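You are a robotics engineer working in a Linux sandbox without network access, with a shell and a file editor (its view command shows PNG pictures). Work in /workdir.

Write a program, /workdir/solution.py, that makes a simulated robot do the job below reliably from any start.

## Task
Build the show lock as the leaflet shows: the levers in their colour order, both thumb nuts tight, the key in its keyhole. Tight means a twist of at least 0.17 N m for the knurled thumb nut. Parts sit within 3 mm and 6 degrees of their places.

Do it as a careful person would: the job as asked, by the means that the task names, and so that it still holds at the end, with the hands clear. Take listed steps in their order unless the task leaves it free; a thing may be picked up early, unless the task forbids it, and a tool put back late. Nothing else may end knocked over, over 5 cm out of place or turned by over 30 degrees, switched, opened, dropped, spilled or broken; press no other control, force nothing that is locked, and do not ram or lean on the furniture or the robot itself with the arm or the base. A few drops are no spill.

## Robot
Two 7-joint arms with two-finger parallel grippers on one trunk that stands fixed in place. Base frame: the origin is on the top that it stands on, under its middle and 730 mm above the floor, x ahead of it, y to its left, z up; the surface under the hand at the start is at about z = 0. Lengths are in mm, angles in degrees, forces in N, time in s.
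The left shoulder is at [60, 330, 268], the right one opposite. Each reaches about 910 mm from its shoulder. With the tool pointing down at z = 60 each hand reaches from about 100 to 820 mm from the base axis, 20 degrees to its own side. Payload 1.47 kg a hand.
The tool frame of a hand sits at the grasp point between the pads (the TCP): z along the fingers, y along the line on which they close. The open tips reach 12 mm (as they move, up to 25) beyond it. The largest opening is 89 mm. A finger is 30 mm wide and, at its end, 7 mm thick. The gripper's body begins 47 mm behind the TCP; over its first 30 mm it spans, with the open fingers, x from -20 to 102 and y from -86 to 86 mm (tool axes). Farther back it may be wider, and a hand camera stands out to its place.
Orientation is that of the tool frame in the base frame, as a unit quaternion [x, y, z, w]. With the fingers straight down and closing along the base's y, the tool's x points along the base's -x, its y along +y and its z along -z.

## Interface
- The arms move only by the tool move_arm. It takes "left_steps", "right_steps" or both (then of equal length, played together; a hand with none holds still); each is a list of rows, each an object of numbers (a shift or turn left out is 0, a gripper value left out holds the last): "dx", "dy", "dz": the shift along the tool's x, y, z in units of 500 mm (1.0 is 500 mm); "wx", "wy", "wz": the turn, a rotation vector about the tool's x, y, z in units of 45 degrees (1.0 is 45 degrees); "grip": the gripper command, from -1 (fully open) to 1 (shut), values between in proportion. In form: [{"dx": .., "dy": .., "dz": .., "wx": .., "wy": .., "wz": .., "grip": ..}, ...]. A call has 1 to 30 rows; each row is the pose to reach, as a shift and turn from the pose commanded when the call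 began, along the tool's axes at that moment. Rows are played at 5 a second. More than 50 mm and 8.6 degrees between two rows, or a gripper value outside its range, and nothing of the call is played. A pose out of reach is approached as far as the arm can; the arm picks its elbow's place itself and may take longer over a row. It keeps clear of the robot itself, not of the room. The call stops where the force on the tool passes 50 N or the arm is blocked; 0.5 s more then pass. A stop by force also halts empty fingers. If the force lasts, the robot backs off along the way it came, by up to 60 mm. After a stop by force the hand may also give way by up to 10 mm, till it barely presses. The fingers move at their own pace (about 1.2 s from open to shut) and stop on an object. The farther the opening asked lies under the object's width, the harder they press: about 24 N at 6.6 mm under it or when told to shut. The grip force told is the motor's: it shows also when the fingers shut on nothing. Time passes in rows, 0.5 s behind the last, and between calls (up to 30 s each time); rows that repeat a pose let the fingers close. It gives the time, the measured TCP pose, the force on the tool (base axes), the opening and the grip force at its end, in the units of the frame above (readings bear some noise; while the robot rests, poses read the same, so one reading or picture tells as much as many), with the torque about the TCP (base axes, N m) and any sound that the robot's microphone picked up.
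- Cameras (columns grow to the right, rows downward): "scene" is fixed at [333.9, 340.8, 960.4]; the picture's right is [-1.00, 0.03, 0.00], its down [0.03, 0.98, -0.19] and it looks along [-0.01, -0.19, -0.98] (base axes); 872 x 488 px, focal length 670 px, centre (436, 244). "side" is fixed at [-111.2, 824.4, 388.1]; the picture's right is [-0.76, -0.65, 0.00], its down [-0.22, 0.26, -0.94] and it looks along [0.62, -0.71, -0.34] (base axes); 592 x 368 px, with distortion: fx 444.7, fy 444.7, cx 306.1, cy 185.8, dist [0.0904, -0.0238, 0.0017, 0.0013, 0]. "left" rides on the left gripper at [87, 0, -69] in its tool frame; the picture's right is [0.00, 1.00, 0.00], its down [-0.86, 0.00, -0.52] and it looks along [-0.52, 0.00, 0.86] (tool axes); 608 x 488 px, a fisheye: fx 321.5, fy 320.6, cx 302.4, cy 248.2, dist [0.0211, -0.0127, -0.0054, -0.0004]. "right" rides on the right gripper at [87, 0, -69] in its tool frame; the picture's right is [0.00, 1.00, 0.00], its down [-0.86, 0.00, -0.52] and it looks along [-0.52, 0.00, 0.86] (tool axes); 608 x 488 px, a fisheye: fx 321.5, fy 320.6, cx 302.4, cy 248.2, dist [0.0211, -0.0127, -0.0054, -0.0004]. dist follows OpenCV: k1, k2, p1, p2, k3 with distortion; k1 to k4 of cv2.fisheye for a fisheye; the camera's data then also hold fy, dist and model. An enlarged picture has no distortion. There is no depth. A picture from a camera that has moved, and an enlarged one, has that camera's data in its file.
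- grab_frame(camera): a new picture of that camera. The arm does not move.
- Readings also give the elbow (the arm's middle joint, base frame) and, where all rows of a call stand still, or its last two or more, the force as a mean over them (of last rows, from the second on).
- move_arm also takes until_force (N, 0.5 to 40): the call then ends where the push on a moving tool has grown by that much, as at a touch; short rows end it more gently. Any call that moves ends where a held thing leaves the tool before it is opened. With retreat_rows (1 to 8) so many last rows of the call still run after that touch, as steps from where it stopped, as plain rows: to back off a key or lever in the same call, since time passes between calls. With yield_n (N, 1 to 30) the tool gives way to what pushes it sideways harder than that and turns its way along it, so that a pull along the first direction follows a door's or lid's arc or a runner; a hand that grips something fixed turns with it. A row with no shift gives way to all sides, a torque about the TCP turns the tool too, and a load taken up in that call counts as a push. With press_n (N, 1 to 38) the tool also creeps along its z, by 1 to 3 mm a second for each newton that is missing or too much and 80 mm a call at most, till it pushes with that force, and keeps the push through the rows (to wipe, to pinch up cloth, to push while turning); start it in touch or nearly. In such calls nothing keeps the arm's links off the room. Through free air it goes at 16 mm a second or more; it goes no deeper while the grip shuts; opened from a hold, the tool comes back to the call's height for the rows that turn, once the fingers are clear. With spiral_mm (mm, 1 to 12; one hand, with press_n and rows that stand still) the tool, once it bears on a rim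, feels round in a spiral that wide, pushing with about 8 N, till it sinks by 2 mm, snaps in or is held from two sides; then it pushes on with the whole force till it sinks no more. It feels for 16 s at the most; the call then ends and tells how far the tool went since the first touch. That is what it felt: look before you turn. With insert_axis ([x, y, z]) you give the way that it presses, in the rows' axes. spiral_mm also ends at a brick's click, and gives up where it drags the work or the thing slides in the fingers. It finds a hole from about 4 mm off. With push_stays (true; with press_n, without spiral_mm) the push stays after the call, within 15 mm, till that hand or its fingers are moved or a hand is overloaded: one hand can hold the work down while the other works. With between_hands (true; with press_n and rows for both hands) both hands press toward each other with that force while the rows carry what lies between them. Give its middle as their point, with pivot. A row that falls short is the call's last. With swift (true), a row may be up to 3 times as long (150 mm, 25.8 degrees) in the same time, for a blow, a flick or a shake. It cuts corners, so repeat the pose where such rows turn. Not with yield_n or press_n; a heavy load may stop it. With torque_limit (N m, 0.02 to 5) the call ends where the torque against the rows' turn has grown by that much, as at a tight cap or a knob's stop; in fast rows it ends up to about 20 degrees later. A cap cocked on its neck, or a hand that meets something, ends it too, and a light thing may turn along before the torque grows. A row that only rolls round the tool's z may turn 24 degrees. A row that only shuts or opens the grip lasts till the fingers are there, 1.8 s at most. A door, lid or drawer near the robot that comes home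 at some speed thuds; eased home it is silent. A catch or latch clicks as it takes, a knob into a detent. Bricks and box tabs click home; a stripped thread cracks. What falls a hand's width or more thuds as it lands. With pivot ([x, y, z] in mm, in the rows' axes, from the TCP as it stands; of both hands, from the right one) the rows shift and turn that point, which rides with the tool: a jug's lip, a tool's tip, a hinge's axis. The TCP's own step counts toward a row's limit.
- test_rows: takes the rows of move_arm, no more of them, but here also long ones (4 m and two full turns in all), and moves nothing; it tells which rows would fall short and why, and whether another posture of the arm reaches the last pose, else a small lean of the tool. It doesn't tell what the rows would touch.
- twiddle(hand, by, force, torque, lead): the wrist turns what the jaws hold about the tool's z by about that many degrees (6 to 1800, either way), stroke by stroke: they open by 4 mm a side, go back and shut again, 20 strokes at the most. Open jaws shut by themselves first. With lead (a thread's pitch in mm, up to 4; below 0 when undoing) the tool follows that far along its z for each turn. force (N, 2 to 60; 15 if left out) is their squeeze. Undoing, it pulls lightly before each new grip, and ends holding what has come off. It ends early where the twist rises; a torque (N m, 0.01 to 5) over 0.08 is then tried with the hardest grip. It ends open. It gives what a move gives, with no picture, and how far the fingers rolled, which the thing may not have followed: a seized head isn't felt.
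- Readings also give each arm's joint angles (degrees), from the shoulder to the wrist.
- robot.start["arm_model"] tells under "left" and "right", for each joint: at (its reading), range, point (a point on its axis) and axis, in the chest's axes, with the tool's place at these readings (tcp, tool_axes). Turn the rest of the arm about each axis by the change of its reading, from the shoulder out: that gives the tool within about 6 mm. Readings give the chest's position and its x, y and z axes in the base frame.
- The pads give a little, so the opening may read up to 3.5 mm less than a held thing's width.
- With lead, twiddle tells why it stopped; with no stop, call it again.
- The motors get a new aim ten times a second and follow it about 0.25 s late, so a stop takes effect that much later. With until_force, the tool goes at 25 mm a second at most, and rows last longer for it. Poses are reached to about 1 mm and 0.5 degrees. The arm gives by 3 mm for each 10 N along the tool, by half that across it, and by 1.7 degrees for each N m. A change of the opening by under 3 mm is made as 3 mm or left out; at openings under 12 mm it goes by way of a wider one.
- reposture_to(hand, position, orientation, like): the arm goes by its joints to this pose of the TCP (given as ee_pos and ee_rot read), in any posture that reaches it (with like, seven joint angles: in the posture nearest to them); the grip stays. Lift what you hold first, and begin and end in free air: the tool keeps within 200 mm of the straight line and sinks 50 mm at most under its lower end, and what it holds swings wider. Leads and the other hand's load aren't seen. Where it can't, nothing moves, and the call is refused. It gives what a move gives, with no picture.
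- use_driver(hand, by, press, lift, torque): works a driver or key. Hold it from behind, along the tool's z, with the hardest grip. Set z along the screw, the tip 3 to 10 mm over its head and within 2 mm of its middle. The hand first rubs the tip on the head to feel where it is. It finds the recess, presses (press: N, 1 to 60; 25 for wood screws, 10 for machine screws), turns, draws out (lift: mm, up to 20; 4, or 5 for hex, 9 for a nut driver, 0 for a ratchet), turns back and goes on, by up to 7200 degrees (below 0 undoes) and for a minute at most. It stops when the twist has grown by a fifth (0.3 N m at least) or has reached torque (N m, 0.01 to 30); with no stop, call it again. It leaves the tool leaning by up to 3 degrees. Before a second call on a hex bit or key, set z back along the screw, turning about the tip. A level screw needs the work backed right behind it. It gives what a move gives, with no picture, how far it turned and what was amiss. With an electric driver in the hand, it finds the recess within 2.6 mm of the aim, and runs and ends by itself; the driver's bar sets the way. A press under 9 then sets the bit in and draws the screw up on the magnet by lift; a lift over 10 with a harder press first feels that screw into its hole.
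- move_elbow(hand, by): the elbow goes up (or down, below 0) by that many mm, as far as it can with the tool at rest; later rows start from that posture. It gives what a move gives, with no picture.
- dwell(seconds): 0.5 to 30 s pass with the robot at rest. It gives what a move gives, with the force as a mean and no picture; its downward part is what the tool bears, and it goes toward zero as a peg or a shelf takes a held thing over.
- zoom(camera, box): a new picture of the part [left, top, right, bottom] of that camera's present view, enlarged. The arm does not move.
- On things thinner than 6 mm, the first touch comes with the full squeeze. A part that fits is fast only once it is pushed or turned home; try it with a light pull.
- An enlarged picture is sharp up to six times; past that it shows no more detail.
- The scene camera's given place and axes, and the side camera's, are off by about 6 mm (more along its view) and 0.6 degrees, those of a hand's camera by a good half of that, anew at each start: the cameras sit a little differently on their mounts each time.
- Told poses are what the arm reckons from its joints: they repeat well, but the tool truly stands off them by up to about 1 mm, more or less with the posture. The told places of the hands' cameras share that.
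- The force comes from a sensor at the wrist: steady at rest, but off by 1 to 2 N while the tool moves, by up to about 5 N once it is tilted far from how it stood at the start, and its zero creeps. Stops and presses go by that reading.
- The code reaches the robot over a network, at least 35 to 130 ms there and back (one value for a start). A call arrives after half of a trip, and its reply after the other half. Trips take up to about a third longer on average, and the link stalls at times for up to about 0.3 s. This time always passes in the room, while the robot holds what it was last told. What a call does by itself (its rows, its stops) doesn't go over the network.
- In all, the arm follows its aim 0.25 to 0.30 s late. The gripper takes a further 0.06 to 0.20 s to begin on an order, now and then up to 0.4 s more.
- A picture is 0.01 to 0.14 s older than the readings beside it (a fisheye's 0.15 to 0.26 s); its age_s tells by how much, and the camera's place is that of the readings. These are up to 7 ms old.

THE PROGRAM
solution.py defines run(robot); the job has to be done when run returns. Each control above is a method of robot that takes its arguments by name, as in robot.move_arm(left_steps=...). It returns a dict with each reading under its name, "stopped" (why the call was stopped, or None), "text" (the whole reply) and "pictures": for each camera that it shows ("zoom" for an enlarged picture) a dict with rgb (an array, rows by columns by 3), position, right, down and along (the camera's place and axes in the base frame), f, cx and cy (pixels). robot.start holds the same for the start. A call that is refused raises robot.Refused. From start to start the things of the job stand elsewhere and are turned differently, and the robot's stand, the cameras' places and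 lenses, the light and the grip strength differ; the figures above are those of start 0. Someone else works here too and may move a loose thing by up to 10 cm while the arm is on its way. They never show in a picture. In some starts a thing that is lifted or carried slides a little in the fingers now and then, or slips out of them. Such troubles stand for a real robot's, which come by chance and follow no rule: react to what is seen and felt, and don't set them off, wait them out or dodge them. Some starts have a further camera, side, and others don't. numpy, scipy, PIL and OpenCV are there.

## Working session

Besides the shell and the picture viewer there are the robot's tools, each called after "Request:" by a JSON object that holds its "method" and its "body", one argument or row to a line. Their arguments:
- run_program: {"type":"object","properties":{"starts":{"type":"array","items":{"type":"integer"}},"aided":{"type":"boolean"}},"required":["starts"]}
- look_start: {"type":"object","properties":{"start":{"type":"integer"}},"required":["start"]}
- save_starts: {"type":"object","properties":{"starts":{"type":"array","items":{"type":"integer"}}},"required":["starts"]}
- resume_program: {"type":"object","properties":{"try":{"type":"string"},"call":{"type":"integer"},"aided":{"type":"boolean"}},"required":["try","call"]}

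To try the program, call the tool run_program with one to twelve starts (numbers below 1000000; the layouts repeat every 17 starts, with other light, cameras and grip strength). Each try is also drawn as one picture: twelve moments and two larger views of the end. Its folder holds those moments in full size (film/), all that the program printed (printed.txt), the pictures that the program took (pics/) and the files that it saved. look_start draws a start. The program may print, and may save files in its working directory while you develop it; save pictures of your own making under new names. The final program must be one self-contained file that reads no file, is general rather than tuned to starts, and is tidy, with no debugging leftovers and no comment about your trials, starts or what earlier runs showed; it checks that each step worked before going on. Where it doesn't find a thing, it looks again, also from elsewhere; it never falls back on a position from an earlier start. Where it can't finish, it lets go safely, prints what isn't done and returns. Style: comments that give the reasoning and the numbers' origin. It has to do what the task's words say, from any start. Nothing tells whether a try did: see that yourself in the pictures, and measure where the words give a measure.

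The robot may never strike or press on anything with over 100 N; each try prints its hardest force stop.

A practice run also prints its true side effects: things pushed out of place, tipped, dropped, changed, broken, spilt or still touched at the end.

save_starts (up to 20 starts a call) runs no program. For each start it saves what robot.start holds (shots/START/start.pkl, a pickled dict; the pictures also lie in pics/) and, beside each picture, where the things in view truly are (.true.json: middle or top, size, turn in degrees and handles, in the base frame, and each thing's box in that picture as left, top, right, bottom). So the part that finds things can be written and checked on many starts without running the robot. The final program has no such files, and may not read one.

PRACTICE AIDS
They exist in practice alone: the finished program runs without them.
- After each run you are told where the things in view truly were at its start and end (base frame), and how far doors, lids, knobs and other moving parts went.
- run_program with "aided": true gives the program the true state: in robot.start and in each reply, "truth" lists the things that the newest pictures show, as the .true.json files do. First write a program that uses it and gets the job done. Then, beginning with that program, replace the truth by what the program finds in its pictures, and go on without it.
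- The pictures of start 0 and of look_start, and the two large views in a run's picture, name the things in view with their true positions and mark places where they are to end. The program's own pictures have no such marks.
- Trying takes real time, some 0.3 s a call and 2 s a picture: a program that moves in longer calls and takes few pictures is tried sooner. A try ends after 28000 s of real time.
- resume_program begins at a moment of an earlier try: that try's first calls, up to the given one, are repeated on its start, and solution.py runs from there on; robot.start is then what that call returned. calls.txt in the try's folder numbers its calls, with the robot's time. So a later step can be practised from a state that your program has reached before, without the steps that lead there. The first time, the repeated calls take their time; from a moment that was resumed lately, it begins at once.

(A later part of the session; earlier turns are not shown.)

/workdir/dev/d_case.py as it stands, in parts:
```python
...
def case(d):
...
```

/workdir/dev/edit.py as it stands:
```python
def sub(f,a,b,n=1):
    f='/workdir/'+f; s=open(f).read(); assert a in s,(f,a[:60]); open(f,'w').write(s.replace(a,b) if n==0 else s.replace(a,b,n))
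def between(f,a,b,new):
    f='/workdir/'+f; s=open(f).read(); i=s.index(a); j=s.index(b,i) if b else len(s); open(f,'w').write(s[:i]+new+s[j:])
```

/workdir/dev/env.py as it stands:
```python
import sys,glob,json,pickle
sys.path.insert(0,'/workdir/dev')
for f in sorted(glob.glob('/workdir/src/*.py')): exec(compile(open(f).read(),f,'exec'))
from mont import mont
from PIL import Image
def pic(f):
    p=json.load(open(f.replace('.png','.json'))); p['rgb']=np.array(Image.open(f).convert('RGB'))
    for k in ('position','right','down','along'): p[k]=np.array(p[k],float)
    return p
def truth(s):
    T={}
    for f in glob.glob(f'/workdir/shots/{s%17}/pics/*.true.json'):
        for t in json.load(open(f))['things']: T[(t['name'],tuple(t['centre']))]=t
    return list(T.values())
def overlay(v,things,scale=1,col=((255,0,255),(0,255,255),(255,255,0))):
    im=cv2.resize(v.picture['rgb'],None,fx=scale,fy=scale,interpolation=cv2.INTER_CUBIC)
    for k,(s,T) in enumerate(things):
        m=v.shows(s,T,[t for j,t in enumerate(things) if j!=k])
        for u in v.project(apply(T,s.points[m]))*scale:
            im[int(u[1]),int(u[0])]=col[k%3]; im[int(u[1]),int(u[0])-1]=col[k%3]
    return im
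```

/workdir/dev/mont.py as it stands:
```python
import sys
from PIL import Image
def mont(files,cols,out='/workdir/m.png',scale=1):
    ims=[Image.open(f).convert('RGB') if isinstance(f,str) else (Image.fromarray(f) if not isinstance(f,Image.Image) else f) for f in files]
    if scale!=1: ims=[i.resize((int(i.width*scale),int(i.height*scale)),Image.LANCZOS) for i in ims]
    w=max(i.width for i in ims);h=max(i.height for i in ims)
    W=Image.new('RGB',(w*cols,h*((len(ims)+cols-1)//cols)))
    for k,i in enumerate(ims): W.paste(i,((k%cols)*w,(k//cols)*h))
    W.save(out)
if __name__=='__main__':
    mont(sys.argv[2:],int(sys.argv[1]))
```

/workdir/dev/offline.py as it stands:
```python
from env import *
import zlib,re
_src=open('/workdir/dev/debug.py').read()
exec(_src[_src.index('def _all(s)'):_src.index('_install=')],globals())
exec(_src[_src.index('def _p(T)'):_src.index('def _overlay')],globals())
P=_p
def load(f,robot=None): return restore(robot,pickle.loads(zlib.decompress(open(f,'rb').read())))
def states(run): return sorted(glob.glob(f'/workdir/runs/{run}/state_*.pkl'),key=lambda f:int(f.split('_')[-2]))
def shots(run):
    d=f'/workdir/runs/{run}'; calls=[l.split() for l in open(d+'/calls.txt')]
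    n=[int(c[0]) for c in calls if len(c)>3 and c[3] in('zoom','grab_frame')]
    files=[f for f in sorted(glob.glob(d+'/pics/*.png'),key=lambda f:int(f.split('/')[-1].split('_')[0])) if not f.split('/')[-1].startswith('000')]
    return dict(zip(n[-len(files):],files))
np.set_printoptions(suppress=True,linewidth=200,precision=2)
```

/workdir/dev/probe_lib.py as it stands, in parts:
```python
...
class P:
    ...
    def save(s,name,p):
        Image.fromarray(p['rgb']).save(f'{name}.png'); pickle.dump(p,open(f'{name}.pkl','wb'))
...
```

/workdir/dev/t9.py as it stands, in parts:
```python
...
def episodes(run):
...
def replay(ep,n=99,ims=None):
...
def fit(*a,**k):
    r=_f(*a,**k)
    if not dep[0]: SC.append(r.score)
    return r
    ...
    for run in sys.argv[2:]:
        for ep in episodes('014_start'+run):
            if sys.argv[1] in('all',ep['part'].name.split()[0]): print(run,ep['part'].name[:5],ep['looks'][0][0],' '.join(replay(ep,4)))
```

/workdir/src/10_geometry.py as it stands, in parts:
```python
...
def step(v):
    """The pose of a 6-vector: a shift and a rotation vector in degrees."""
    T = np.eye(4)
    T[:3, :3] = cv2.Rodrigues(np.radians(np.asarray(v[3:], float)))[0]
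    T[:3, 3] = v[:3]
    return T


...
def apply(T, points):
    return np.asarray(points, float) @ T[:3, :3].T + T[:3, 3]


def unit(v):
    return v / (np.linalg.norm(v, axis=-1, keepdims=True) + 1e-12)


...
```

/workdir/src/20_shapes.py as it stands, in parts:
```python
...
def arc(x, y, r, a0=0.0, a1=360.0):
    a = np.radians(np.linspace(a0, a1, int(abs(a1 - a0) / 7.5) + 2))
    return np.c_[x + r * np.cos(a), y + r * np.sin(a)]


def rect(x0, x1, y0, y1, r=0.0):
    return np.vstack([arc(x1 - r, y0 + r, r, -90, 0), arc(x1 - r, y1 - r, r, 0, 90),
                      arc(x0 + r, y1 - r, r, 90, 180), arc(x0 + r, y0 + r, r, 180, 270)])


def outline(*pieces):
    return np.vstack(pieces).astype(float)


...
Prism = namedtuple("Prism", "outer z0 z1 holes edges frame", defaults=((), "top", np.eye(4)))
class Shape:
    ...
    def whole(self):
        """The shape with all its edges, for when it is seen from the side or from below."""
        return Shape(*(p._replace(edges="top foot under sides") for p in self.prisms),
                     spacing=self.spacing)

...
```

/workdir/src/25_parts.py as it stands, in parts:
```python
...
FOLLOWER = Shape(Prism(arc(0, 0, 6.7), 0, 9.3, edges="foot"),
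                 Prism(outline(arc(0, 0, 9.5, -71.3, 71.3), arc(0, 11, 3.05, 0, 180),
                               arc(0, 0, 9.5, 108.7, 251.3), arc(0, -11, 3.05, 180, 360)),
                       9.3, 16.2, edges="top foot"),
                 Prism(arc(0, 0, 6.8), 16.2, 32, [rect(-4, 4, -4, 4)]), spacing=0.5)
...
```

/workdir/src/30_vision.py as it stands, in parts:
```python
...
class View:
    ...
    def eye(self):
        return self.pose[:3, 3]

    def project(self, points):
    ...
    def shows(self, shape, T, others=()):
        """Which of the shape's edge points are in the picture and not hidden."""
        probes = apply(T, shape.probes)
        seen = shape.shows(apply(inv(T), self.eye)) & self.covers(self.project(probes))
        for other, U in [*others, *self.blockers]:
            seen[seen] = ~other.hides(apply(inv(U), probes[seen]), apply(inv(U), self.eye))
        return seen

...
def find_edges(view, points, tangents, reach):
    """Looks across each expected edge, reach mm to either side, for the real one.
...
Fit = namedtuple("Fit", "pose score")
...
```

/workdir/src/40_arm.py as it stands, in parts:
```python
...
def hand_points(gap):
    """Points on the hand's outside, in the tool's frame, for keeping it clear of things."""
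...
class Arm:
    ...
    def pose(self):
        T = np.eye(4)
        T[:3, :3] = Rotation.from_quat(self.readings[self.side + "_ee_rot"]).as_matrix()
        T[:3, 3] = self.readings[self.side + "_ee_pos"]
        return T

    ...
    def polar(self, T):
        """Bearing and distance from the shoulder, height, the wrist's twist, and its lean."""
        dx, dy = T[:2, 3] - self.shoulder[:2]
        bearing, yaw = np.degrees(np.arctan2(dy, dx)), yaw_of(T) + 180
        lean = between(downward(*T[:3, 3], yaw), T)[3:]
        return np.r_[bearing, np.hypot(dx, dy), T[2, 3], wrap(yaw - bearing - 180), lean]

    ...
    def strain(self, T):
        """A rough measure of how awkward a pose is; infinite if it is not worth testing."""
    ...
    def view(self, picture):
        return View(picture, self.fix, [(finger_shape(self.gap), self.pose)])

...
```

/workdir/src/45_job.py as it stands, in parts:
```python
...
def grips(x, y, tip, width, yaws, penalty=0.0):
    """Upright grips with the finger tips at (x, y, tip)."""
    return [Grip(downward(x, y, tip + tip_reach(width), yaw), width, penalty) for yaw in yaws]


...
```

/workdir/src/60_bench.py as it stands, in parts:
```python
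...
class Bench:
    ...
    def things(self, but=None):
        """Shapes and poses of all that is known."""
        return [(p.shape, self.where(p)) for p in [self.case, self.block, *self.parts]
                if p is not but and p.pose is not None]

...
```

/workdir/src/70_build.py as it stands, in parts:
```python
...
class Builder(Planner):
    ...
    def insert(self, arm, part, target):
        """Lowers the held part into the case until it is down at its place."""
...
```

View /tmp/k.png

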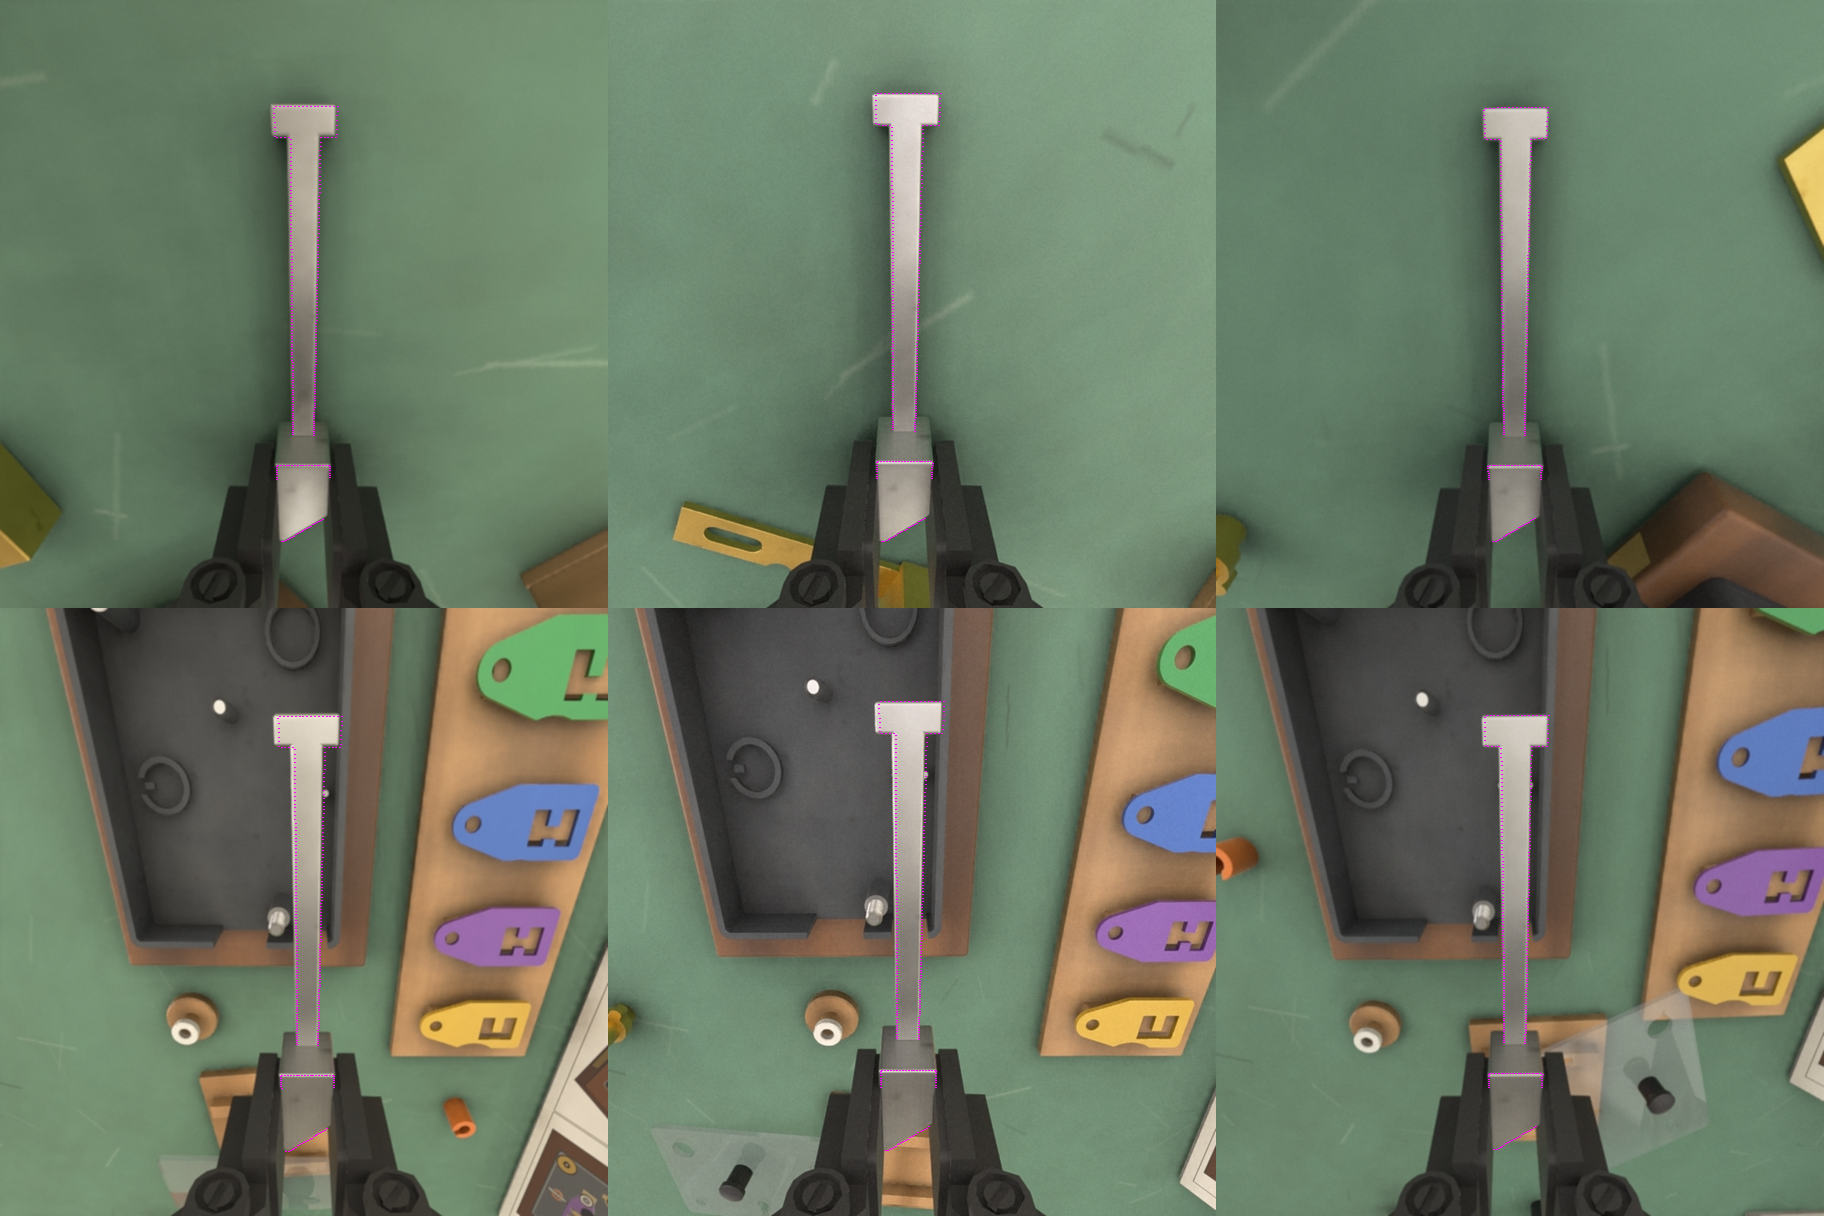

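```bash
cd /workdir/dev && python3 t9.py all 3 8 2 > /tmp/old.txt; python3 - <<'E'
from edit import *
between('src/30_vision.py','def fit(shape','def best_fit','''def fit(shape, T, view, freedom, reach=2.5, others=(), axes=None):
    """Moves the shape from pose T until its edges lie on those of the picture.

    freedom is how far (mm, degrees) it may plausibly be from T, along and about axes, which
    ride on the shape and are level unless given. Rounded edges make a thing look some 0.15 mm
    fatter or thinner with the light; that is fitted too, lest it be taken for a change of
    distance. The score is the share of the visible edge that is found within 0.3 mm or 1.3 pixels.
    """
    axes = inv(T) @ pose(*apply(T, shape.centre)) if axes is None else axes
    start, stiffness, fat = T @ axes, np.diag(1 / np.square([*freedom, 0.15])), 0.0
    nudges = [axes @ step(0.01 * e) @ inv(axes) for e in np.eye(6)]
    for n, span in enumerate(np.r_[np.geomspace(reach, 0.5, 7), 0.5, 0.5]):
        if n % 4 == 0:
            seen = view.shows(shape, T, others)
        if seen.sum() < 20:
            return Fit(T, 0.0)
        local = shape.points[seen] + fat * shape.outward[seen]
        points = apply(T, local)
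        normals, miss = find_edges(view, points, shape.tangents[seen] @ T[:3, :3].T, span)
        nudged = [apply(T @ d, local) for d in nudges] + [apply(T, local + shape.outward[seen] / 100)]
        J = 100 * ((view.project(np.array(nudged)) - view.project(points)) * normals).sum(2).T
        found, move = np.isfinite(miss), np.zeros(7)
        J, miss, strayed = J[found], miss[found], np.r_[between(start, T @ axes), fat]
        for _ in range(4):
            # Neighbouring points err alike, so each counts as a measurement good to 0.4 mm.
            weight = 1 / (1 + ((miss - J @ move) / (0.35 * span)) ** 2) ** 2 / 0.4 ** 2
            move = np.linalg.solve((J.T * weight) @ J + stiffness,
                                   (J.T * weight) @ miss - stiffness @ strayed)
        T, fat = T @ axes @ step(move[:6]) @ inv(axes), np.clip(fat + move[6], -0.3, 0.3)
    found[found] = np.abs(miss - J @ move) < np.maximum(
        0.3, 1.3 * np.linalg.norm(normals[found], axis=1))
    # The short edges across a long thing count for as much as all those along it.
    normals = unit(normals)
    weight = (normals @ inv(normals.T @ normals / len(normals) + 0.05 * np.eye(2)) * normals).sum(1)
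    return Fit(T, np.average(found, weights=weight))


''')
E
python3 t9.py latch 14; python3 t9.py all 3 8 2 > /tmp/new.txt; paste -d'\n' /tmp/old.txt /tmp/new.txt | cut -c1-170
```

```text
14 latch 107 0.93[0.1 -0.1 0.3 p0.0] 0.93[0.0 -0.2 0.5 p0.3] 0.93[-0.0 -0.2 0.6 p0.4] 0.93[-0.0 -0.1 0.6 p1.6]
14 latch 214 0.93[-0.6 0.3 0.3 p-0.2] 0.94[-0.6 0.4 0.6 p0.3] 0.93[-0.6 0.4 0.7 p0.4] 0.93[-0.6 0.4 0.8 p1.5]
14 latch 287 0.93[-0.3 0.0 0.2 p-0.1] 0.91[-0.3 0.3 0.4 p0.3] 0.93[-0.3 0.2 0.5 p0.5] 0.93[-0.4 0.3 0.6 p2.0]
14 latch 361 0.93[-0.3 -0.5 0.4 p-0.3] 0.94[-0.3 -0.4 0.7 p0.2] 0.95[-0.3 -0.3 0.7 p0.3] 0.93[-0.4 -0.2 0.9 p1.9]
14 latch 430 0.94[-0.2 -0.1 0.3 p-0.2] 0.94[-0.2 0.1 0.8 p0.5]
14 latch 453 0.94[-0.4 -0.2 0.4 p-0.3] 0.92[-0.5 0.1 0.8 p0.3] 0.93[-0.5 0.1 0.8 p0.4] 0.93[-0.5 0.1 1.0 p2.2]
14 latch 535 0.94[-0.6 -0.4 0.3 p-0.2] 0.94[-0.6 -0.2 0.7 p0.3] 0.92[-0.7 -0.2 0.8 p0.5] 0.93[-0.7 -0.1 1.0 p3.1]
14 latch 611 0.95[0.0 -0.2 0.3 p-0.2] 0.93[-0.0 0.0 0.5 p0.2] 0.93[-0.1 0.0 0.7 p0.5] 0.93[-0.1 0.1 0.7 p2.3]
3 latch 98 0.93[1.2 -0.0 0.1 p0.3] 0.75[0.4 0.3 0.8 p-0.6] 0.74[0.4 0.4 0.9 p-0.4]
3 latch 98 0.80[0.2 0.1 0.4 p-0.7] 0.98[0.2 0.2 1.1 p-0.2] 0.96[0.2 0.2 1.1 p-0.2]
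3 bolt 158 0.96[0.2 0.3 0.0 p-0.7] 0.99[-0.1 0.2 0.3 p-1.3] 0.98[-0.0 0.2 0.2 p-1.3]
3 bolt 158 0.93[0.2 0.1 0.1 p-0.4] 0.98[-0.1 0.1 0.3 p-1.2] 0.98[-0.2 0.1 0.3 p-1.0]
3 sleev 189 0.96[0.3 0.6 -0.0 p-0.2] 0.98[0.2 0.6 -0.0 p-0.2] 0.99[0.4 0.6 -0.2 p-0.2]
3 sleev 189 0.95[0.2 0.6 0.0 p-0.2] 0.99[0.1 0.6 -0.1 p0.8] 0.97[0.1 0.6 0.0 p-0.1]
3 follo 220 0.93[0.5 0.3 0.1 p-0.3] 0.94[0.6 0.3 -0.1 p-0.5] 0.93[0.7 0.3 -0.1 p-0.6]
3 follo 220 0.94[0.6 0.3 -0.1 p0.1] 0.93[0.6 0.3 -0.3 p0.1] 0.95[0.7 0.3 -0.2 p-0.3]
3 red l 254 0.90[-0.2 0.4 -0.1 p-0.1] 0.90[-0.1 0.4 -0.1 p-0.1] 0.90[-0.0 0.4 -0.1 p-0.1]
3 red l 254 0.89[-0.1 0.4 -0.1 p-0.1] 0.87[-0.0 0.4 -0.2 p-0.1] 0.89[0.0 0.4 -0.2 p-0.1]
3 blue  283 0.95[-0.0 0.0 -0.1 p-0.1] 0.94[0.0 -0.0 -0.1 p-0.1] 0.94[0.1 -0.0 -0.2 p0.0]
3 blue  283 0.94[0.0 0.0 -0.1 p-0.1] 0.92[0.1 0.0 -0.2 p-0.1] 0.95[0.2 -0.0 -0.3 p0.0]
3 gold  312 0.87[0.7 -0.5 0.3 p0.4] 0.87[0.6 -0.6 0.5 p0.4] 0.89[0.6 -0.6 0.4 p0.4]
3 gold  312 0.87[0.7 -0.6 0.3 p0.3] 0.87[0.6 -0.7 0.5 p0.4] 0.89[0.6 -0.6 0.4 p0.4]
3 green 342 0.92[-0.2 0.3 -0.0 p-0.0] 0.90[-0.2 0.3 -0.0 p-0.0] 0.91[-0.1 0.4 -0.1 p0.0]
3 green 342 0.92[-0.1 0.4 -0.1 p-0.1] 0.91[-0.1 0.4 -0.1 p-0.0] 0.91[0.0 0.4 -0.2 p0.0]
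3 purpl 371 0.94[0.5 -0.5 0.5 p0.4] 0.94[0.3 -0.6 0.6 p0.2] 0.97[0.3 -0.6 0.6 p0.2]
3 purpl 371 0.95[0.5 -0.5 0.5 p0.4] 0.94[0.3 -0.6 0.6 p0.2] 0.98[0.3 -0.6 0.7 p0.2]
3 colla 402 0.99[-0.1 0.4 0.1 p0.0] 0.95[-0.3 0.4 0.2 p-0.1] 1.00[-0.4 0.4 0.3 p-0.3]
3 colla 402 0.99[-0.1 0.4 0.1 p0.0] 0.95[-0.3 0.4 0.2 p-0.2] 1.00[-0.4 0.4 0.3 p-0.2]
3 cover 431 0.88[0.2 0.2 -0.5 p0.0] 0.93[0.3 0.3 -0.6 p-0.0] 0.94[0.3 0.3 -0.6 p-0.0]
3 cover 431 0.88[0.1 0.2 -0.4 p0.0] 0.93[0.2 0.3 -0.5 p-0.0] 0.94[0.2 0.3 -0.5 p-0.0]
3 nut 460 0.89[0.2 0.6 -0.0 p-0.1] 0.85[0.5 0.6 0.1 p-2.8] 0.85[0.6 0.6 -0.0 p-3.0]
3 nut 460 0.89[0.2 0.6 0.0 p-0.0] 0.81[0.4 0.6 0.1 p-2.7] 0.84[0.6 0.6 -0.0 p-3.2]
3 nut 491 0.89[0.2 -0.2 -0.0 p-0.0] 0.88[0.5 -0.2 0.1 p-2.7] 0.90[0.6 -0.3 0.0 p-2.8]
3 nut 491 0.89[0.2 -0.2 0.0 p0.0] 0.86[0.5 -0.2 0.1 p-2.7] 0.88[0.6 -0.2 0.0 p-3.1]
3 key 531 0.52/0.73[3.6 0.4 7.8 p-14.4] 0.79[4.0 0.4 7.1 p-12.0] 0.80[4.6 0.4 6.7 p-8.1]
3 key 531 0.50/0.79[-1.5 0.5 -1.8 p-10.4] 0.64/1.00[-1.6 0.6 -0.5 p-0.2] 1.00[-1.6 0.7 -0.5 p1.1]
8 latch 178 0.92[0.1 -0.0 0.2 p0.1] 0.67/0.89[1.2 -0.0 -0.3 p3.5] 0.89[1.4 -0.1 -0.7 p3.3]
8 latch 178 0.93[-0.2 -0.1 0.4 p-0.1] 0.93[-0.3 -0.2 0.8 p0.6] 0.93[-0.3 -0.1 0.7 p0.4]
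8 bolt 214 0.98[-0.6 -0.5 0.0 p-0.7] 0.99[-0.5 -0.6 0.0 p-1.4] 0.98[-0.4 -0.5 -0.1 p-1.3]
8 bolt 214 0.98[-0.4 -0.5 -0.1 p-0.5] 0.98[-0.5 -0.5 -0.0 p-1.3] 0.97[-0.5 -0.5 -0.0 p-1.0]
8 sleev 241 0.97[-0.4 -0.5 0.1 p-0.0] 0.83[-0.5 -0.5 -0.4 p1.3] 0.90[-0.7 -0.6 0.0 p1.5] 0.88[-1.0 -0.6 0.3 p1.8]
8 sleev 241 0.97[-0.3 -0.5 0.0 p-0.0] 0.93[-0.3 -0.5 -0.3 p1.4] 0.99[-0.2 -0.5 -0.4 p1.4] 0.98[-0.1 -0.6 -0.6 p1.5]
8 follo 281 0.92[0.3 0.1 0.0 p-0.4] 0.92[0.4 0.1 0.0 p-0.6] 0.92[0.4 0.1 0.0 p-0.6] 0.87[0.4 0.0 0.0 p-0.6]
8 follo 281 0.98[0.3 0.1 -0.2 p0.1] 0.95[0.6 0.1 -0.6 p0.4] 0.94[0.9 0.0 -0.8 p0.0] 0.92[1.1 -0.0 -1.0 p0.1]
8 follo 341 0.80[0.6 -0.3 -0.0 p0.1] 0.83[0.6 -0.4 -0.0 p0.2] 0.90[0.7 -0.6 0.3 p-0.5] 0.92[0.7 -0.7 0.1 p0.2]
8 follo 341 0.90[0.7 -0.5 -0.1 p0.2] 0.94[1.0 -0.7 -0.4 p0.3] 0.92[1.3 -0.7 -0.6 p-0.0] 0.97[1.4 -0.7 -1.0 p1.0]
8 follo 410 0.84[-0.3 -0.1 -0.1 p0.2] 0.87[-0.3 -0.1 -0.1 p0.2] 0.88[-0.1 -0.3 0.1 p-0.4] 0.89[-0.0 -0.4 -0.2 p-0.2]
8 follo 410 0.89[-0.2 -0.3 -0.1 p0.2] 0.96[0.2 -0.4 -0.6 p0.4] 0.90[0.5 -0.4 -0.9 p0.0] 0.93[0.7 -0.4 -1.3 p0.4]
8 follo 485 0.88[0.3 -0.0 0.1 p-0.4] 0.93[0.3 -0.0 0.0 p-0.5] 0.89[0.4 -0.0 -0.1 p-0.6] 0.92[0.4 -0.0 -0.2 p-1.0]
8 follo 485 0.94[0.3 -0.1 -0.2 p0.2] 0.95[0.6 -0.1 -0.7 p0.4] 0.92[0.9 -0.0 -0.9 p0.0] 0.96[1.1 -0.1 -1.3 p0.2]
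8 follo 556 0.83[0.2 -0.6 -0.1 p0.1] 0.85[0.2 -0.7 -0.1 p0.0] 0.88[0.3 -1.0 0.2 p-0.6] 0.93[0.3 -1.0 0.0 p-0.8]
8 follo 556 0.83[0.1 -0.6 -0.1 p0.1] 0.80[0.2 -0.8 -0.2 p0.2] 0.89[0.4 -0.9 -0.3 p0.1] 0.94[0.7 -1.0 -0.7 p-0.0]
8 follo 632 0.82[0.2 -0.5 -0.1 p0.1] 0.86[0.3 -0.6 -0.3 p0.2] 0.88[0.3 -0.9 0.1 p-0.6] 0.90[0.4 -1.0 -0.1 p0.2]
8 follo 632 0.84[0.2 -0.5 -0.1 p0.1] 0.86[0.3 -0.6 -0.3 p0.1] 0.82[0.3 -0.7 -0.2 p0.1] 0.92[0.6 -1.0 -0.6 p1.0]
8 red l 682 0.88[0.1 0.2 0.1 p0.3] 0.89[0.2 0.1 -0.1 p0.6] 0.88[0.3 0.2 -0.3 p0.5]
8 red l 682 0.88[0.0 0.2 0.2 p0.3] 0.90[0.2 0.1 0.0 p0.5] 0.89[0.2 0.2 -0.2 p0.4]
8 blue  710 0.95[-0.0 -0.6 0.1 p0.3] 0.93[-0.0 -0.7 0.1 p0.3] 0.96[0.0 -0.7 0.1 p0.3]
8 blue  710 0.95[-0.1 -0.6 0.2 p0.2] 0.93[-0.0 -0.7 0.2 p0.3] 0.96[-0.1 -0.7 0.2 p0.3]
8 gold  741 0.88[-0.5 -0.4 -0.0 p0.2] 0.87[-0.3 -0.5 -0.2 p0.5] 0.86[-0.2 -0.5 -0.3 p0.5]
8 gold  741 0.88[-0.5 -0.4 0.0 p0.0] 0.88[-0.3 -0.5 -0.2 p0.4] 0.88[-0.3 -0.5 -0.2 p0.4]
8 green 771 0.91[-0.1 -0.3 0.4 p0.2] 0.89[0.1 -0.3 0.2 p0.5] 0.91[0.1 -0.3 0.2 p0.4]
8 green 771 0.91[-0.0 -0.3 0.3 p0.2] 0.89[0.1 -0.3 0.2 p0.5] 0.91[0.0 -0.3 0.3 p0.4]
8 purpl 803 0.96[0.6 -0.8 0.1 p0.2] 0.95[0.6 -0.9 0.2 p0.3] 0.97[0.6 -0.9 0.1 p0.2]
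8 purpl 803 0.96[0.5 -0.8 0.2 p0.2] 0.96[0.5 -0.9 0.3 p0.3] 0.97[0.5 -0.9 0.2 p0.1]
8 colla 836 0.97[0.0 -0.3 0.1 p0.0] 0.94[-0.1 -0.3 0.2 p-0.3] 0.98[-0.2 -0.3 0.3 p-0.2]
8 colla 836 0.97[0.0 -0.3 0.1 p-0.0] 0.93[-0.1 -0.3 0.2 p-0.3] 0.97[-0.2 -0.3 0.3 p-0.3]
8 cover 869 0.19/0.89[2.0 0.2 0.6 p-8.7] 0.91[2.0 0.2 0.6 p-8.6] 0.95[2.0 0.2 0.5 p-8.6]
8 cover 869 0.22/0.90[1.9 0.2 0.6 p-8.7] 0.92[1.9 0.2 0.6 p-8.6] 0.96[1.9 0.2 0.7 p-8.6]
8 nut 904 0.99[0.2 -0.1 -0.0 p-0.0]
8 nut 904 0.99[0.2 -0.1 -0.0 p-0.0]
2 latch 107 0.83[0.2 -0.3 -0.0 p-0.1]
2 latch 107 0.91[0.2 -0.2 0.0 p-0.0]
2 latch 129 0.88[-0.0 0.2 0.0 p-0.1] 0.67/0.86[-0.3 0.3 0.8 p3.0] 0.84[-0.3 0.3 0.5 p2.6] 0.63/0.88[1.3 0.2 -0.6 p5.9]
2 latch 129 0.93[-0.2 -0.0 0.1 p-0.1] 0.92[-0.3 0.0 0.4 p0.3] 0.93[-0.3 0.0 0.4 p0.3] 0.93[-0.4 0.0 0.6 p2.6]
2 bolt 193 0.94[0.1 0.0 -0.1 p-0.9] 1.00[-0.1 -0.1 0.1 p-1.4] 0.96[-0.1 -0.0 0.0 p-1.5]
2 bolt 193 0.95[0.2 -0.1 -0.1 p-0.4] 1.00[-0.0 -0.1 0.0 p-1.3] 0.97[-0.1 -0.1 0.1 p-1.0]
2 sleev 221 0.94[-0.0 0.1 0.1 p-0.1] 0.86[-0.1 0.1 -0.3 p1.1] 0.96[-0.4 0.1 0.0 p1.4]
2 sleev 221 0.94[-0.0 0.1 0.0 p-0.1] 0.97[-0.0 0.1 -0.3 p1.1] 1.00[0.1 0.1 -0.4 p1.3]
2 follo 249 0.84[0.3 -0.3 0.1 p-0.3]
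2 follo 249 0.91[0.4 -0.4 -0.2 p0.2]
```

```bash
cd /workdir/dev && cat > /tmp/a.py <<'E'
import sys; sys.path.insert(0,'/workdir/dev')
from t9 import *
import env
eps=[e for r in ('8','3','2') for e in episodes('014_start'+r) if e['part'].shape is FOLLOWER]
eps=[eps[0],eps[2],eps[-2]]
def F(r=6.8,ch=0.0,top=32,f0=9.3,f1=16.2,rf=9.5,r0=6.7,sq=4,e0="foot"):
    P_=[Prism(arc(0, 0, r0), 0, f0, edges=e0),
     Prism(outline(arc(0, 0, rf, -71.3, 71.3), arc(0, 11, 3.05, 0, 180),arc(0, 0, rf, 108.7, 251.3), arc(0, -11, 3.05, 180, 360)),f0, f1, edges="top foot")]
    if ch: P_+=[Prism(arc(0,0,r),f1,top-ch,edges=""),Prism(arc(0,0,r-ch),f1,top,[rect(-sq,sq,-sq,sq)])]
    else: P_+=[Prism(arc(0,0,r),f1,top,[rect(-sq,sq,-sq,sq)])]
    return Shape(*P_,spacing=0.5)
ims=[]
for kw in ({},dict(r=7,ch=.5),dict(r=7,ch=.7),dict(r=7,ch=.5,r0=7),dict(r=6.6),dict(r=7,ch=.5,f0=9,f1=16)):
    S=F(**kw); print(kw)
    for e in eps:
        e['part'].shape=S; im=[]; print('  ',' '.join(replay(e,3,im)))
        if len(ims)<3 and kw==dict(r=7,ch=.5): ims.append(im[1])
Image.fromarray(np.hstack(ims)).save('/tmp/k.png')
E
python3 /tmp/a.py
```

```text
{}
   0.98[0.3 0.1 -0.2 p0.1] 0.95[0.6 0.1 -0.6 p0.4] 0.94[0.9 0.0 -0.8 p0.0]
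   0.89[-0.2 -0.3 -0.1 p0.2] 0.96[0.2 -0.4 -0.6 p0.4] 0.90[0.5 -0.4 -0.9 p0.0]
   0.94[0.6 0.3 -0.1 p0.1] 0.93[0.6 0.3 -0.3 p0.1] 0.95[0.7 0.3 -0.2 p-0.3]
{'r': 7, 'ch': 0.5}
   0.97[0.3 0.1 -0.1 p-0.2] 0.92[0.6 0.1 -0.5 p-0.1] 0.95[1.0 0.0 -1.0 p-0.3]
   0.90[-0.2 -0.3 -0.1 p-0.1] 0.94[-0.0 -0.3 -0.3 p-0.1] 0.85[0.1 -0.3 -0.3 p-0.3]
   0.92[0.6 0.3 -0.0 p-0.2] 0.95[0.9 0.3 -0.5 p-0.6] 0.94[1.2 0.3 -0.8 p-0.8]
{'r': 7, 'ch': 0.7}
   0.87[0.3 0.1 0.1 p-0.3] 0.89[0.2 0.1 0.2 p-0.5] 0.88[0.2 0.0 0.3 p-0.5]
   0.86[-0.2 -0.4 0.0 p-0.3] 0.88[-0.2 -0.4 0.1 p-0.4] 0.84[-0.1 -0.4 0.0 p-0.4]
   0.87[0.5 0.2 0.1 p-0.2] 0.87[0.5 0.3 0.1 p-0.6] 0.87[0.4 0.3 0.2 p-0.6]
{'r': 7, 'ch': 0.5, 'r0': 7}
   0.95[0.3 0.1 -0.1 p-0.4] 0.95[0.7 0.1 -0.7 p-0.8] 0.96[1.2 0.0 -1.1 p-1.0]
   0.92[-0.2 -0.3 -0.1 p-0.4] 0.92[0.1 -0.4 -0.5 p-0.7] 0.88[0.3 -0.4 -0.7 p-1.1]
   0.92[0.6 0.3 -0.0 p-0.2] 0.94[0.9 0.3 -0.5 p-1.1] 0.95[1.2 0.2 -0.9 p-1.2]
{'r': 6.6}
   0.94[0.4 0.1 -0.1 p-0.0] 0.95[0.8 0.1 -0.8 p0.0] 0.95[1.1 0.0 -1.1 p-0.2]
   0.91[-0.2 -0.2 -0.1 p0.0] 0.88[0.1 -0.3 -0.5 p0.1] 0.90[0.3 -0.2 -0.8 p-0.2]
   0.95[0.6 0.3 -0.1 p-0.1] 0.93[0.8 0.3 -0.5 p-0.4] 0.95[1.1 0.3 -0.7 p-0.5]
{'r': 7, 'ch': 0.5, 'f0': 9, 'f1': 16}
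   0.97[0.3 0.1 -0.1 p-0.0] 0.95[0.5 0.1 -0.5 p-0.1] 0.94[0.9 0.0 -0.8 p-0.2]
   0.89[-0.3 -0.3 -0.1 p0.0] 0.85[-0.1 -0.2 -0.4 p0.2] 0.88[0.2 -0.3 -0.6 p-0.0]
   0.87[0.5 0.3 -0.1 p-0.2] 0.94[0.8 0.3 -0.4 p-0.7] 0.94[1.0 0.3 -0.7 p-1.0]
```

View /tmp/k.png

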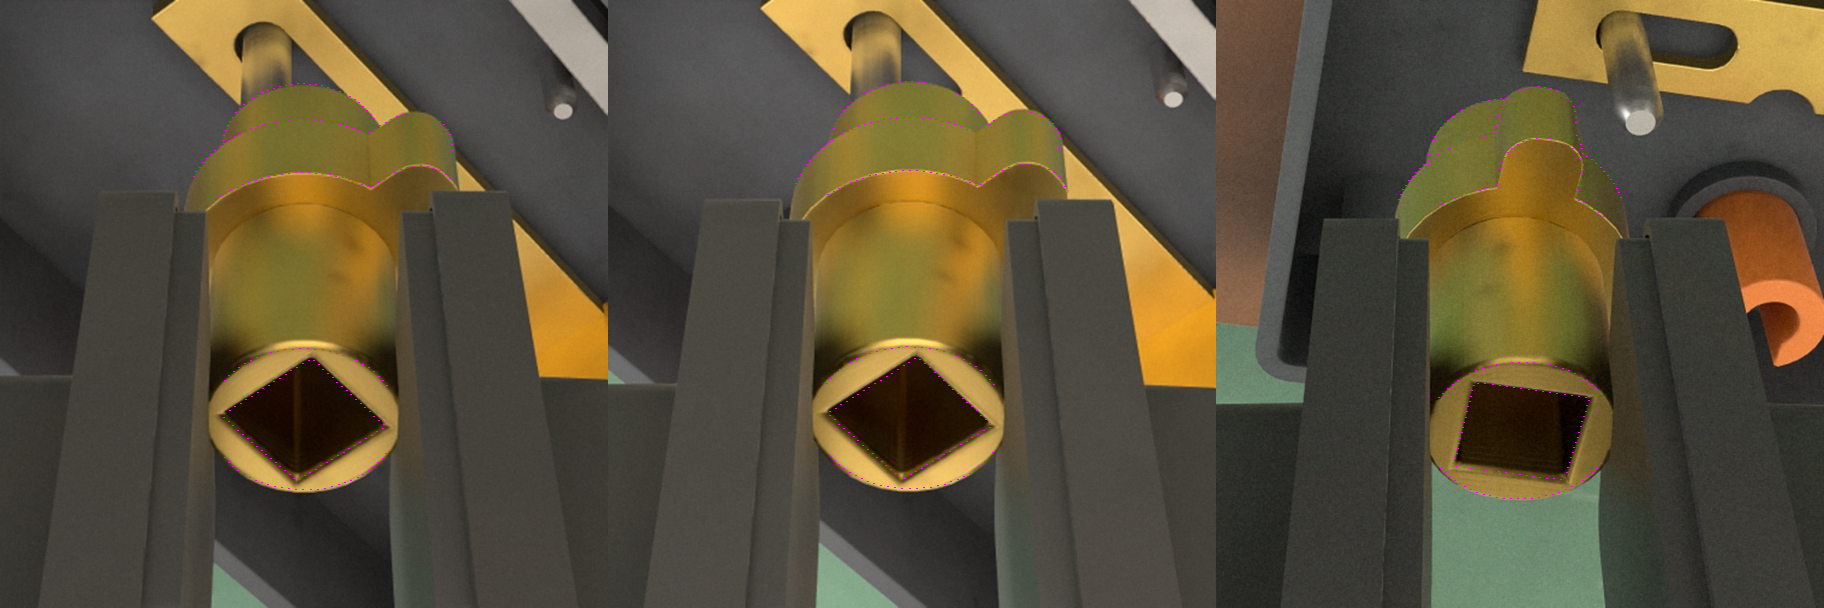

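```bash
cd /workdir && awk '/=== nut/,0' runs/014_start8/log.txt | grep -v "^ \|^Trace" | cut -c1-230 | head -24; grep -m3 -A12 "c90[4-9]\|^905" runs/014_start8/calls.txt | head; echo; awk '/=== latch/,0' runs/014_start1/log.txt | grep -v "recognise\|  fit" | cut -c1-230 | sed -n 14,40p
```

```text
[1204s c892] plan === nut (124.2,261.8,0.1 y0.8 l0.1) right cost 10.5 pick [ 83. 590.  29.  37.   0.  45.   0.] RELAY w23
[1212s c894] travel right [ 80. 551. 124.  39.] J [  38.   17.   38.  128.   75.   22. -115.] elbow [ 137. -228.  537.]
[1213s c896]   fit NUT 0.97 (124.0,262.0,0.2 y0.8 l0.1)
[1218s c898] feel left 0.20 off [ 0.   -0.64  0.2  -0.15 -0.02  0.14] F [-0.1, -1.5, 1.0]
[1223s c902] settle [ 0.61 -0.2   0.17  0.19 -0.13 -0.17]
[1224s c904]   fit NUT 0.99 (123.5,261.8,0.3 y-0.2 l1.1)
[1224s c904] look_at_held nut change [ 0.2  -0.11 -0.01 -0.01 -0.01  1.45] gap 23.5
[1225s c906]   test: right hand would fall short: row 1, 2, 3, 4, 5, 6, 7, 8, 9, 10, 11, 12, 13, 14, 15, 16, 17, 18, 19, 20, 21, 22
[1225s c907]   test: right hand would fall short: row 1, 2, 3, 4, 5, 6, 7, 8, 9, 10, 11, 12, 13, 14, 15, 16, 17, 18, 19, 20, 21, 22
[1225s c908]   test: right hand would fall short: row 1, 2, 3, 4, 5, 6, 7, 8, 9, 10, 11, 12, 13, 14, 15, 16, 17, 18, 19, 20, 21, 22
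[1225s c909]   test: right hand would fall short: row 1, 2, 3, 4, 5, 6, 7, 8, 9, 10, 11, 12, 13, 14, 15, 16, 17, 18, 19, 20, 21, 22
[1225s c910]   test: right hand would fall short: row 1, 2, 3, 4, 5, 6, 7, 8, 9, 10, 11 (row 1: the arm would meet the robot's body
[1225s c911]   test: right hand would fall short: row 1, 2, 3, 4, 5, 6, 7, 8, 9, 10, 11, 12, 13, 14, 15, 16, 17, 18, 19, 20, 21, 22
[1225s c912]   test: right hand would fall short: row 1, 2, 3, 4, 5, 6, 7, 8, 9, 10, 11, 12, 13, 14, 15, 16, 17, 18, 19, 20, 21, 22
[1225s c913]   test: right hand would fall short: row 1, 2, 3, 4, 5, 6, 7, 8, 9, 10, 11 (row 1: the arm would meet the robot's body
[1225s c914]   test: right hand would fall short: row 1, 2, 3, 4, 5, 6, 7, 8, 9, 10, 11, 12, 13, 14, 15, 16, 17, 18, 19, 20, 21, 22
[1225s c915]   test: right hand would fall short: row 1, 2, 3, 4, 5, 6, 7, 8, 9, 10, 11 (row 1: the arm would meet the robot's body
[1225s c916]   test: right hand would fall short: row 1, 2, 3, 4, 5, 6, 7, 8, 9, 10, 11, 12, 13, 14, 15, 16, 17, 18, 19, 20, 21, 22
[1225s c917]   test: right hand would fall short: row 1, 2, 3, 4, 5, 6, 7, 8, 9, 10, 11 (row 1: the arm would meet the robot's body
[1225s c918]   test: right hand would fall short: row 1, 2, 3, 4, 5, 6, 7, 8, 9, 10, 11, 12, 13, 14, 15, 16, 17, 18, 19, 20, 21, 22
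[1225s c919]   test: right hand would fall short: row 1, 2, 3, 4, 5, 6, 7, 8, 9, 10, 11, 12, 13, 14, 15, 16, 17, 18, 19, 20, 21, 22
[1225s c920]   test: right hand would fall short: row 1, 2, 3, 4, 5, 6, 7, 8, 9, 10, 11, 12, 13, 14, 15, 16, 17, 18, 19, 20 (row 1:
[1225s c921]   test: right hand would fall short: row 1, 2, 3, 4, 5, 6, 7, 8, 9, 10, 11, 12, 13, 14, 15, 16, 17, 18, 19, 20, 21, 22
[1225s c922]   test: right hand would fall short: row 1, 2, 3, 4, 5, 6, 7, 8, 9, 10, 11, 12, 13, 14, 15, 16, 17, 18, 19, 20, 21, 22
905 1225.3 s move_arm
906 1225.6 s test_rows
907 1225.7 s test_rows
908 1225.7 s test_rows
909 1225.8 s test_rows
910 1225.8 s test_rows
911 1225.8 s test_rows
912 1226.0 s test_rows
913 1226.0 s test_rows
914 1226.0 s test_rows

[227s c127] settle [-0.11 -0.11 -0.34 -0.15 -0.12  0.14]
[229s c129] look_at_held latch bar change [-0.22  0.2   0.17 -0.09 -0.09 -0.02] gap 14.1
[238s c131] travel right [ 78. 638. 144. -94.] J [111.  49. -51.  76.  37.  72.  74.] elbow [ 11. -90. 437.]
[239s c133] look_at_held latch bar change [ 0.   -0.14  0.08  0.05 -0.29  0.02] gap 14.1
[243s c136] feel left -0.44 off [-0.69 -0.54 -0.42  0.06  0.07 -0.03] F [0.4, 0.5, -0.8]
[244s c138] look_at_held latch bar change [-0.1   0.16 -0.2   0.05  0.06 -0.02] gap 14.1
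[249s c143] settle [ 0.18  0.58 -0.04  0.03  0.18  0.12]
[251s c144]    move_arm {'until_force': 4} | stopped in row 6 (right hand): TOUCH line, as far along as the tool got [190.6, 295.2, 72.2] F [0.0, 0.2, -1.0] M [-0.02, 0.0, 0.0] gap 14.1
[251s c144] feel left 22.26 off [-0.5  -0.19 22.26  0.11 -0.02 -0.11] F [0.0, 0.2, -1.0]
[254s c145] feel left 0.66 off [ 0.5  -0.03  0.67  0.   -0.   -0.  ] F [-0.1, 0.2, -0.1]
[261s c149] travel right [ 78. 639. 165. -94.] J [110.  47. -50.  74.  35.  74.  76.] elbow [ 16. -94. 444.]
[262s c151] feel left 109.88 off [-25.22  -1.75 106.93  -0.16  -0.32   0.14] F [0.0, 0.4, 0.0]
[262s c151] install TROUBLE the fingers met something above the latch bar
[269s c156] travel right [ 79. 639. 165. -94.] J [110.  47. -50.  74.  35.  74.  76.] elbow [ 16. -94. 443.]
[270s c158] feel left 110.70 off [-25.42  -1.69 107.73  -0.16  -0.32   0.14] F [0.2, 0.1, -0.2]
[270s c158] install TROUBLE the fingers met something above the latch bar
[275s c162] travel right [ 79. 639. 165. -94.] J [110.  47. -50.  74.  35.  74.  76.] elbow [ 16. -94. 443.]
[277s c164] feel left 110.61 off [-25.42  -1.69 107.63  -0.16  -0.32   0.14] F [0.3, 0.4, -0.1]
[277s c164] install TROUBLE the fingers met something above the latch bar
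[281s c168] travel right [ 79. 639. 165. -94.] J [110.  47. -50.  74.  35.  74.  76.] elbow [ 16. -94. 443.]
[283s c170] feel left 110.51 off [-25.42  -1.69 107.53  -0.16  -0.32   0.14] F [-0.1, 0.4, -0.1]
[283s c170] install TROUBLE the fingers met something above the latch bar
[288s c174] travel right [ 79. 639. 165. -94.] J [110.  47. -50.  74.  35.  74.  76.] elbow [ 16. -94. 443.]
[289s c176] feel left 110.41 off [-25.42  -1.69 107.43  -0.16  -0.32   0.14] F [0.0, 0.4, 0.0]
[289s c176] install TROUBLE the fingers met something above the latch bar
[295s c181] travel right [ 79. 639. 166. -94.] J [110.  47. -50.  74.  35.  74.  76.] elbow [ 16. -94. 444.]
[296s c183] feel left 110.98 off [-25.35  -1.81 108.03  -0.16  -0.32   0.14] F [0.1, 0.0, -0.2]
```

```bash
cd /workdir/dev && cat > /tmp/a.py <<'E'
import sys; sys.path.insert(0,'/workdir/dev')
from offline import *
import glob,json
for s in range(17):
    t=[x for x in truth(s) if 'case' in x['name']]
    t=max(t,key=lambda x:x['centre'][1]) if t else None
    print(s,{k:t[k] for k in t if k in('name','centre','turn','turn_deg','yaw')})
b=load(states('014_start7')[0]); part=b.parts[0]; print(P(b.case.pose),P(part.pose))
T=b.case.pose@part.seat@pose(13)@part.grips[0].pose
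print(P(T)); 
for a in (b.left,b.right): print(a.polar(T),a.strain(T))
room = b.map.room([(shape, T) for shape, T in b.things(part) if np.linalg.norm(T[:2, 3] - b.case.pose[:2, 3]) > 70], 0)
print(room(apply(T,hand_points(13.4))))
E
python3 /tmp/a.py; python3 -c "
import json,glob
print(json.load(open(glob.glob('/workdir/shots/7/pics/*scene*.true.json')[0]))['things'][:2])"
```

```text
0 {'name': 'show lock case', 'centre': [297.0, 143.0, 31.0], 'yaw': 17.0}
1 {'name': 'show lock case', 'centre': [277.0, 305.0, 31.0], 'yaw': 165.0}
2 {'name': 'show lock case', 'centre': [327.0, 168.0, 31.0], 'yaw': -92.0}
3 {'name': 'show lock case', 'centre': [220.0, 153.0, 31.0], 'yaw': -7.0}
4 {'name': 'show lock case', 'centre': [267.0, 154.0, 31.0], 'yaw': 82.0}
5 {'name': 'show lock case', 'centre': [314.0, 161.0, 31.0], 'yaw': -90.0}
6 {'name': 'show lock case', 'centre': [318.0, 158.0, 31.0], 'yaw': -93.0}
7 {'name': 'show lock case', 'centre': [173.0, 157.0, 31.0], 'yaw': 99.0}
8 {'name': 'show lock case', 'centre': [276.0, 131.0, 31.0], 'yaw': -90.0}
9 {'name': 'show lock case', 'centre': [284.0, 137.0, 31.0], 'yaw': -90.0}
10 {'name': 'show lock case', 'centre': [216.0, 118.0, 31.0], 'yaw': 93.0}
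11 {'name': 'show lock case', 'centre': [355.0, 130.0, 31.0], 'yaw': 90.0}
12 {'name': 'show lock case', 'centre': [277.0, 167.0, 31.0], 'yaw': 175.0}
13 {'name': 'show lock case', 'centre': [242.0, 117.0, 31.0], 'yaw': -179.0}
14 {'name': 'show lock case', 'centre': [349.0, 191.0, 31.0], 'yaw': -91.0}
15 {'name': 'show lock case', 'centre': [264.0, 111.0, 31.0], 'yaw': -90.0}
16 {'name': 'show lock case', 'centre': [347.0, 174.0, 31.0], 'yaw': -91.0}
(174.0,156.8,0.0 y99.0 l0.2) (203.5,416.9,-0.0 y-52.7 l0.1)
(128.7,231.7,51.1 y-81.0 l179.8)
[-55.05 119.92  51.12 -26.     0.17   0.01  -0.  ] inf
[  83.03  565.89   51.12 -164.08    0.17    0.01   -0.  ] 2.954633094946481
-1
[{'name': 'show lock case', 'centre': [173.0, 157.0, 31.0], 'size': [170.0, 124.0, 62.0], 'yaw': 99.0, 'tilt': 0, 'foot_top_z': [0.0, 62.0], 'box': [438, 132, 542, 234]}, {'name': 'lock bolt', 'centre': [208.0, 308.0, 10.0], 'size': [112.0, 22.0, 20.0], 'yaw': 8.0, 'tilt': 0, 'foot_top_z': [0.0, 21.0], 'box': [501, 230, 546, 277]}]
```

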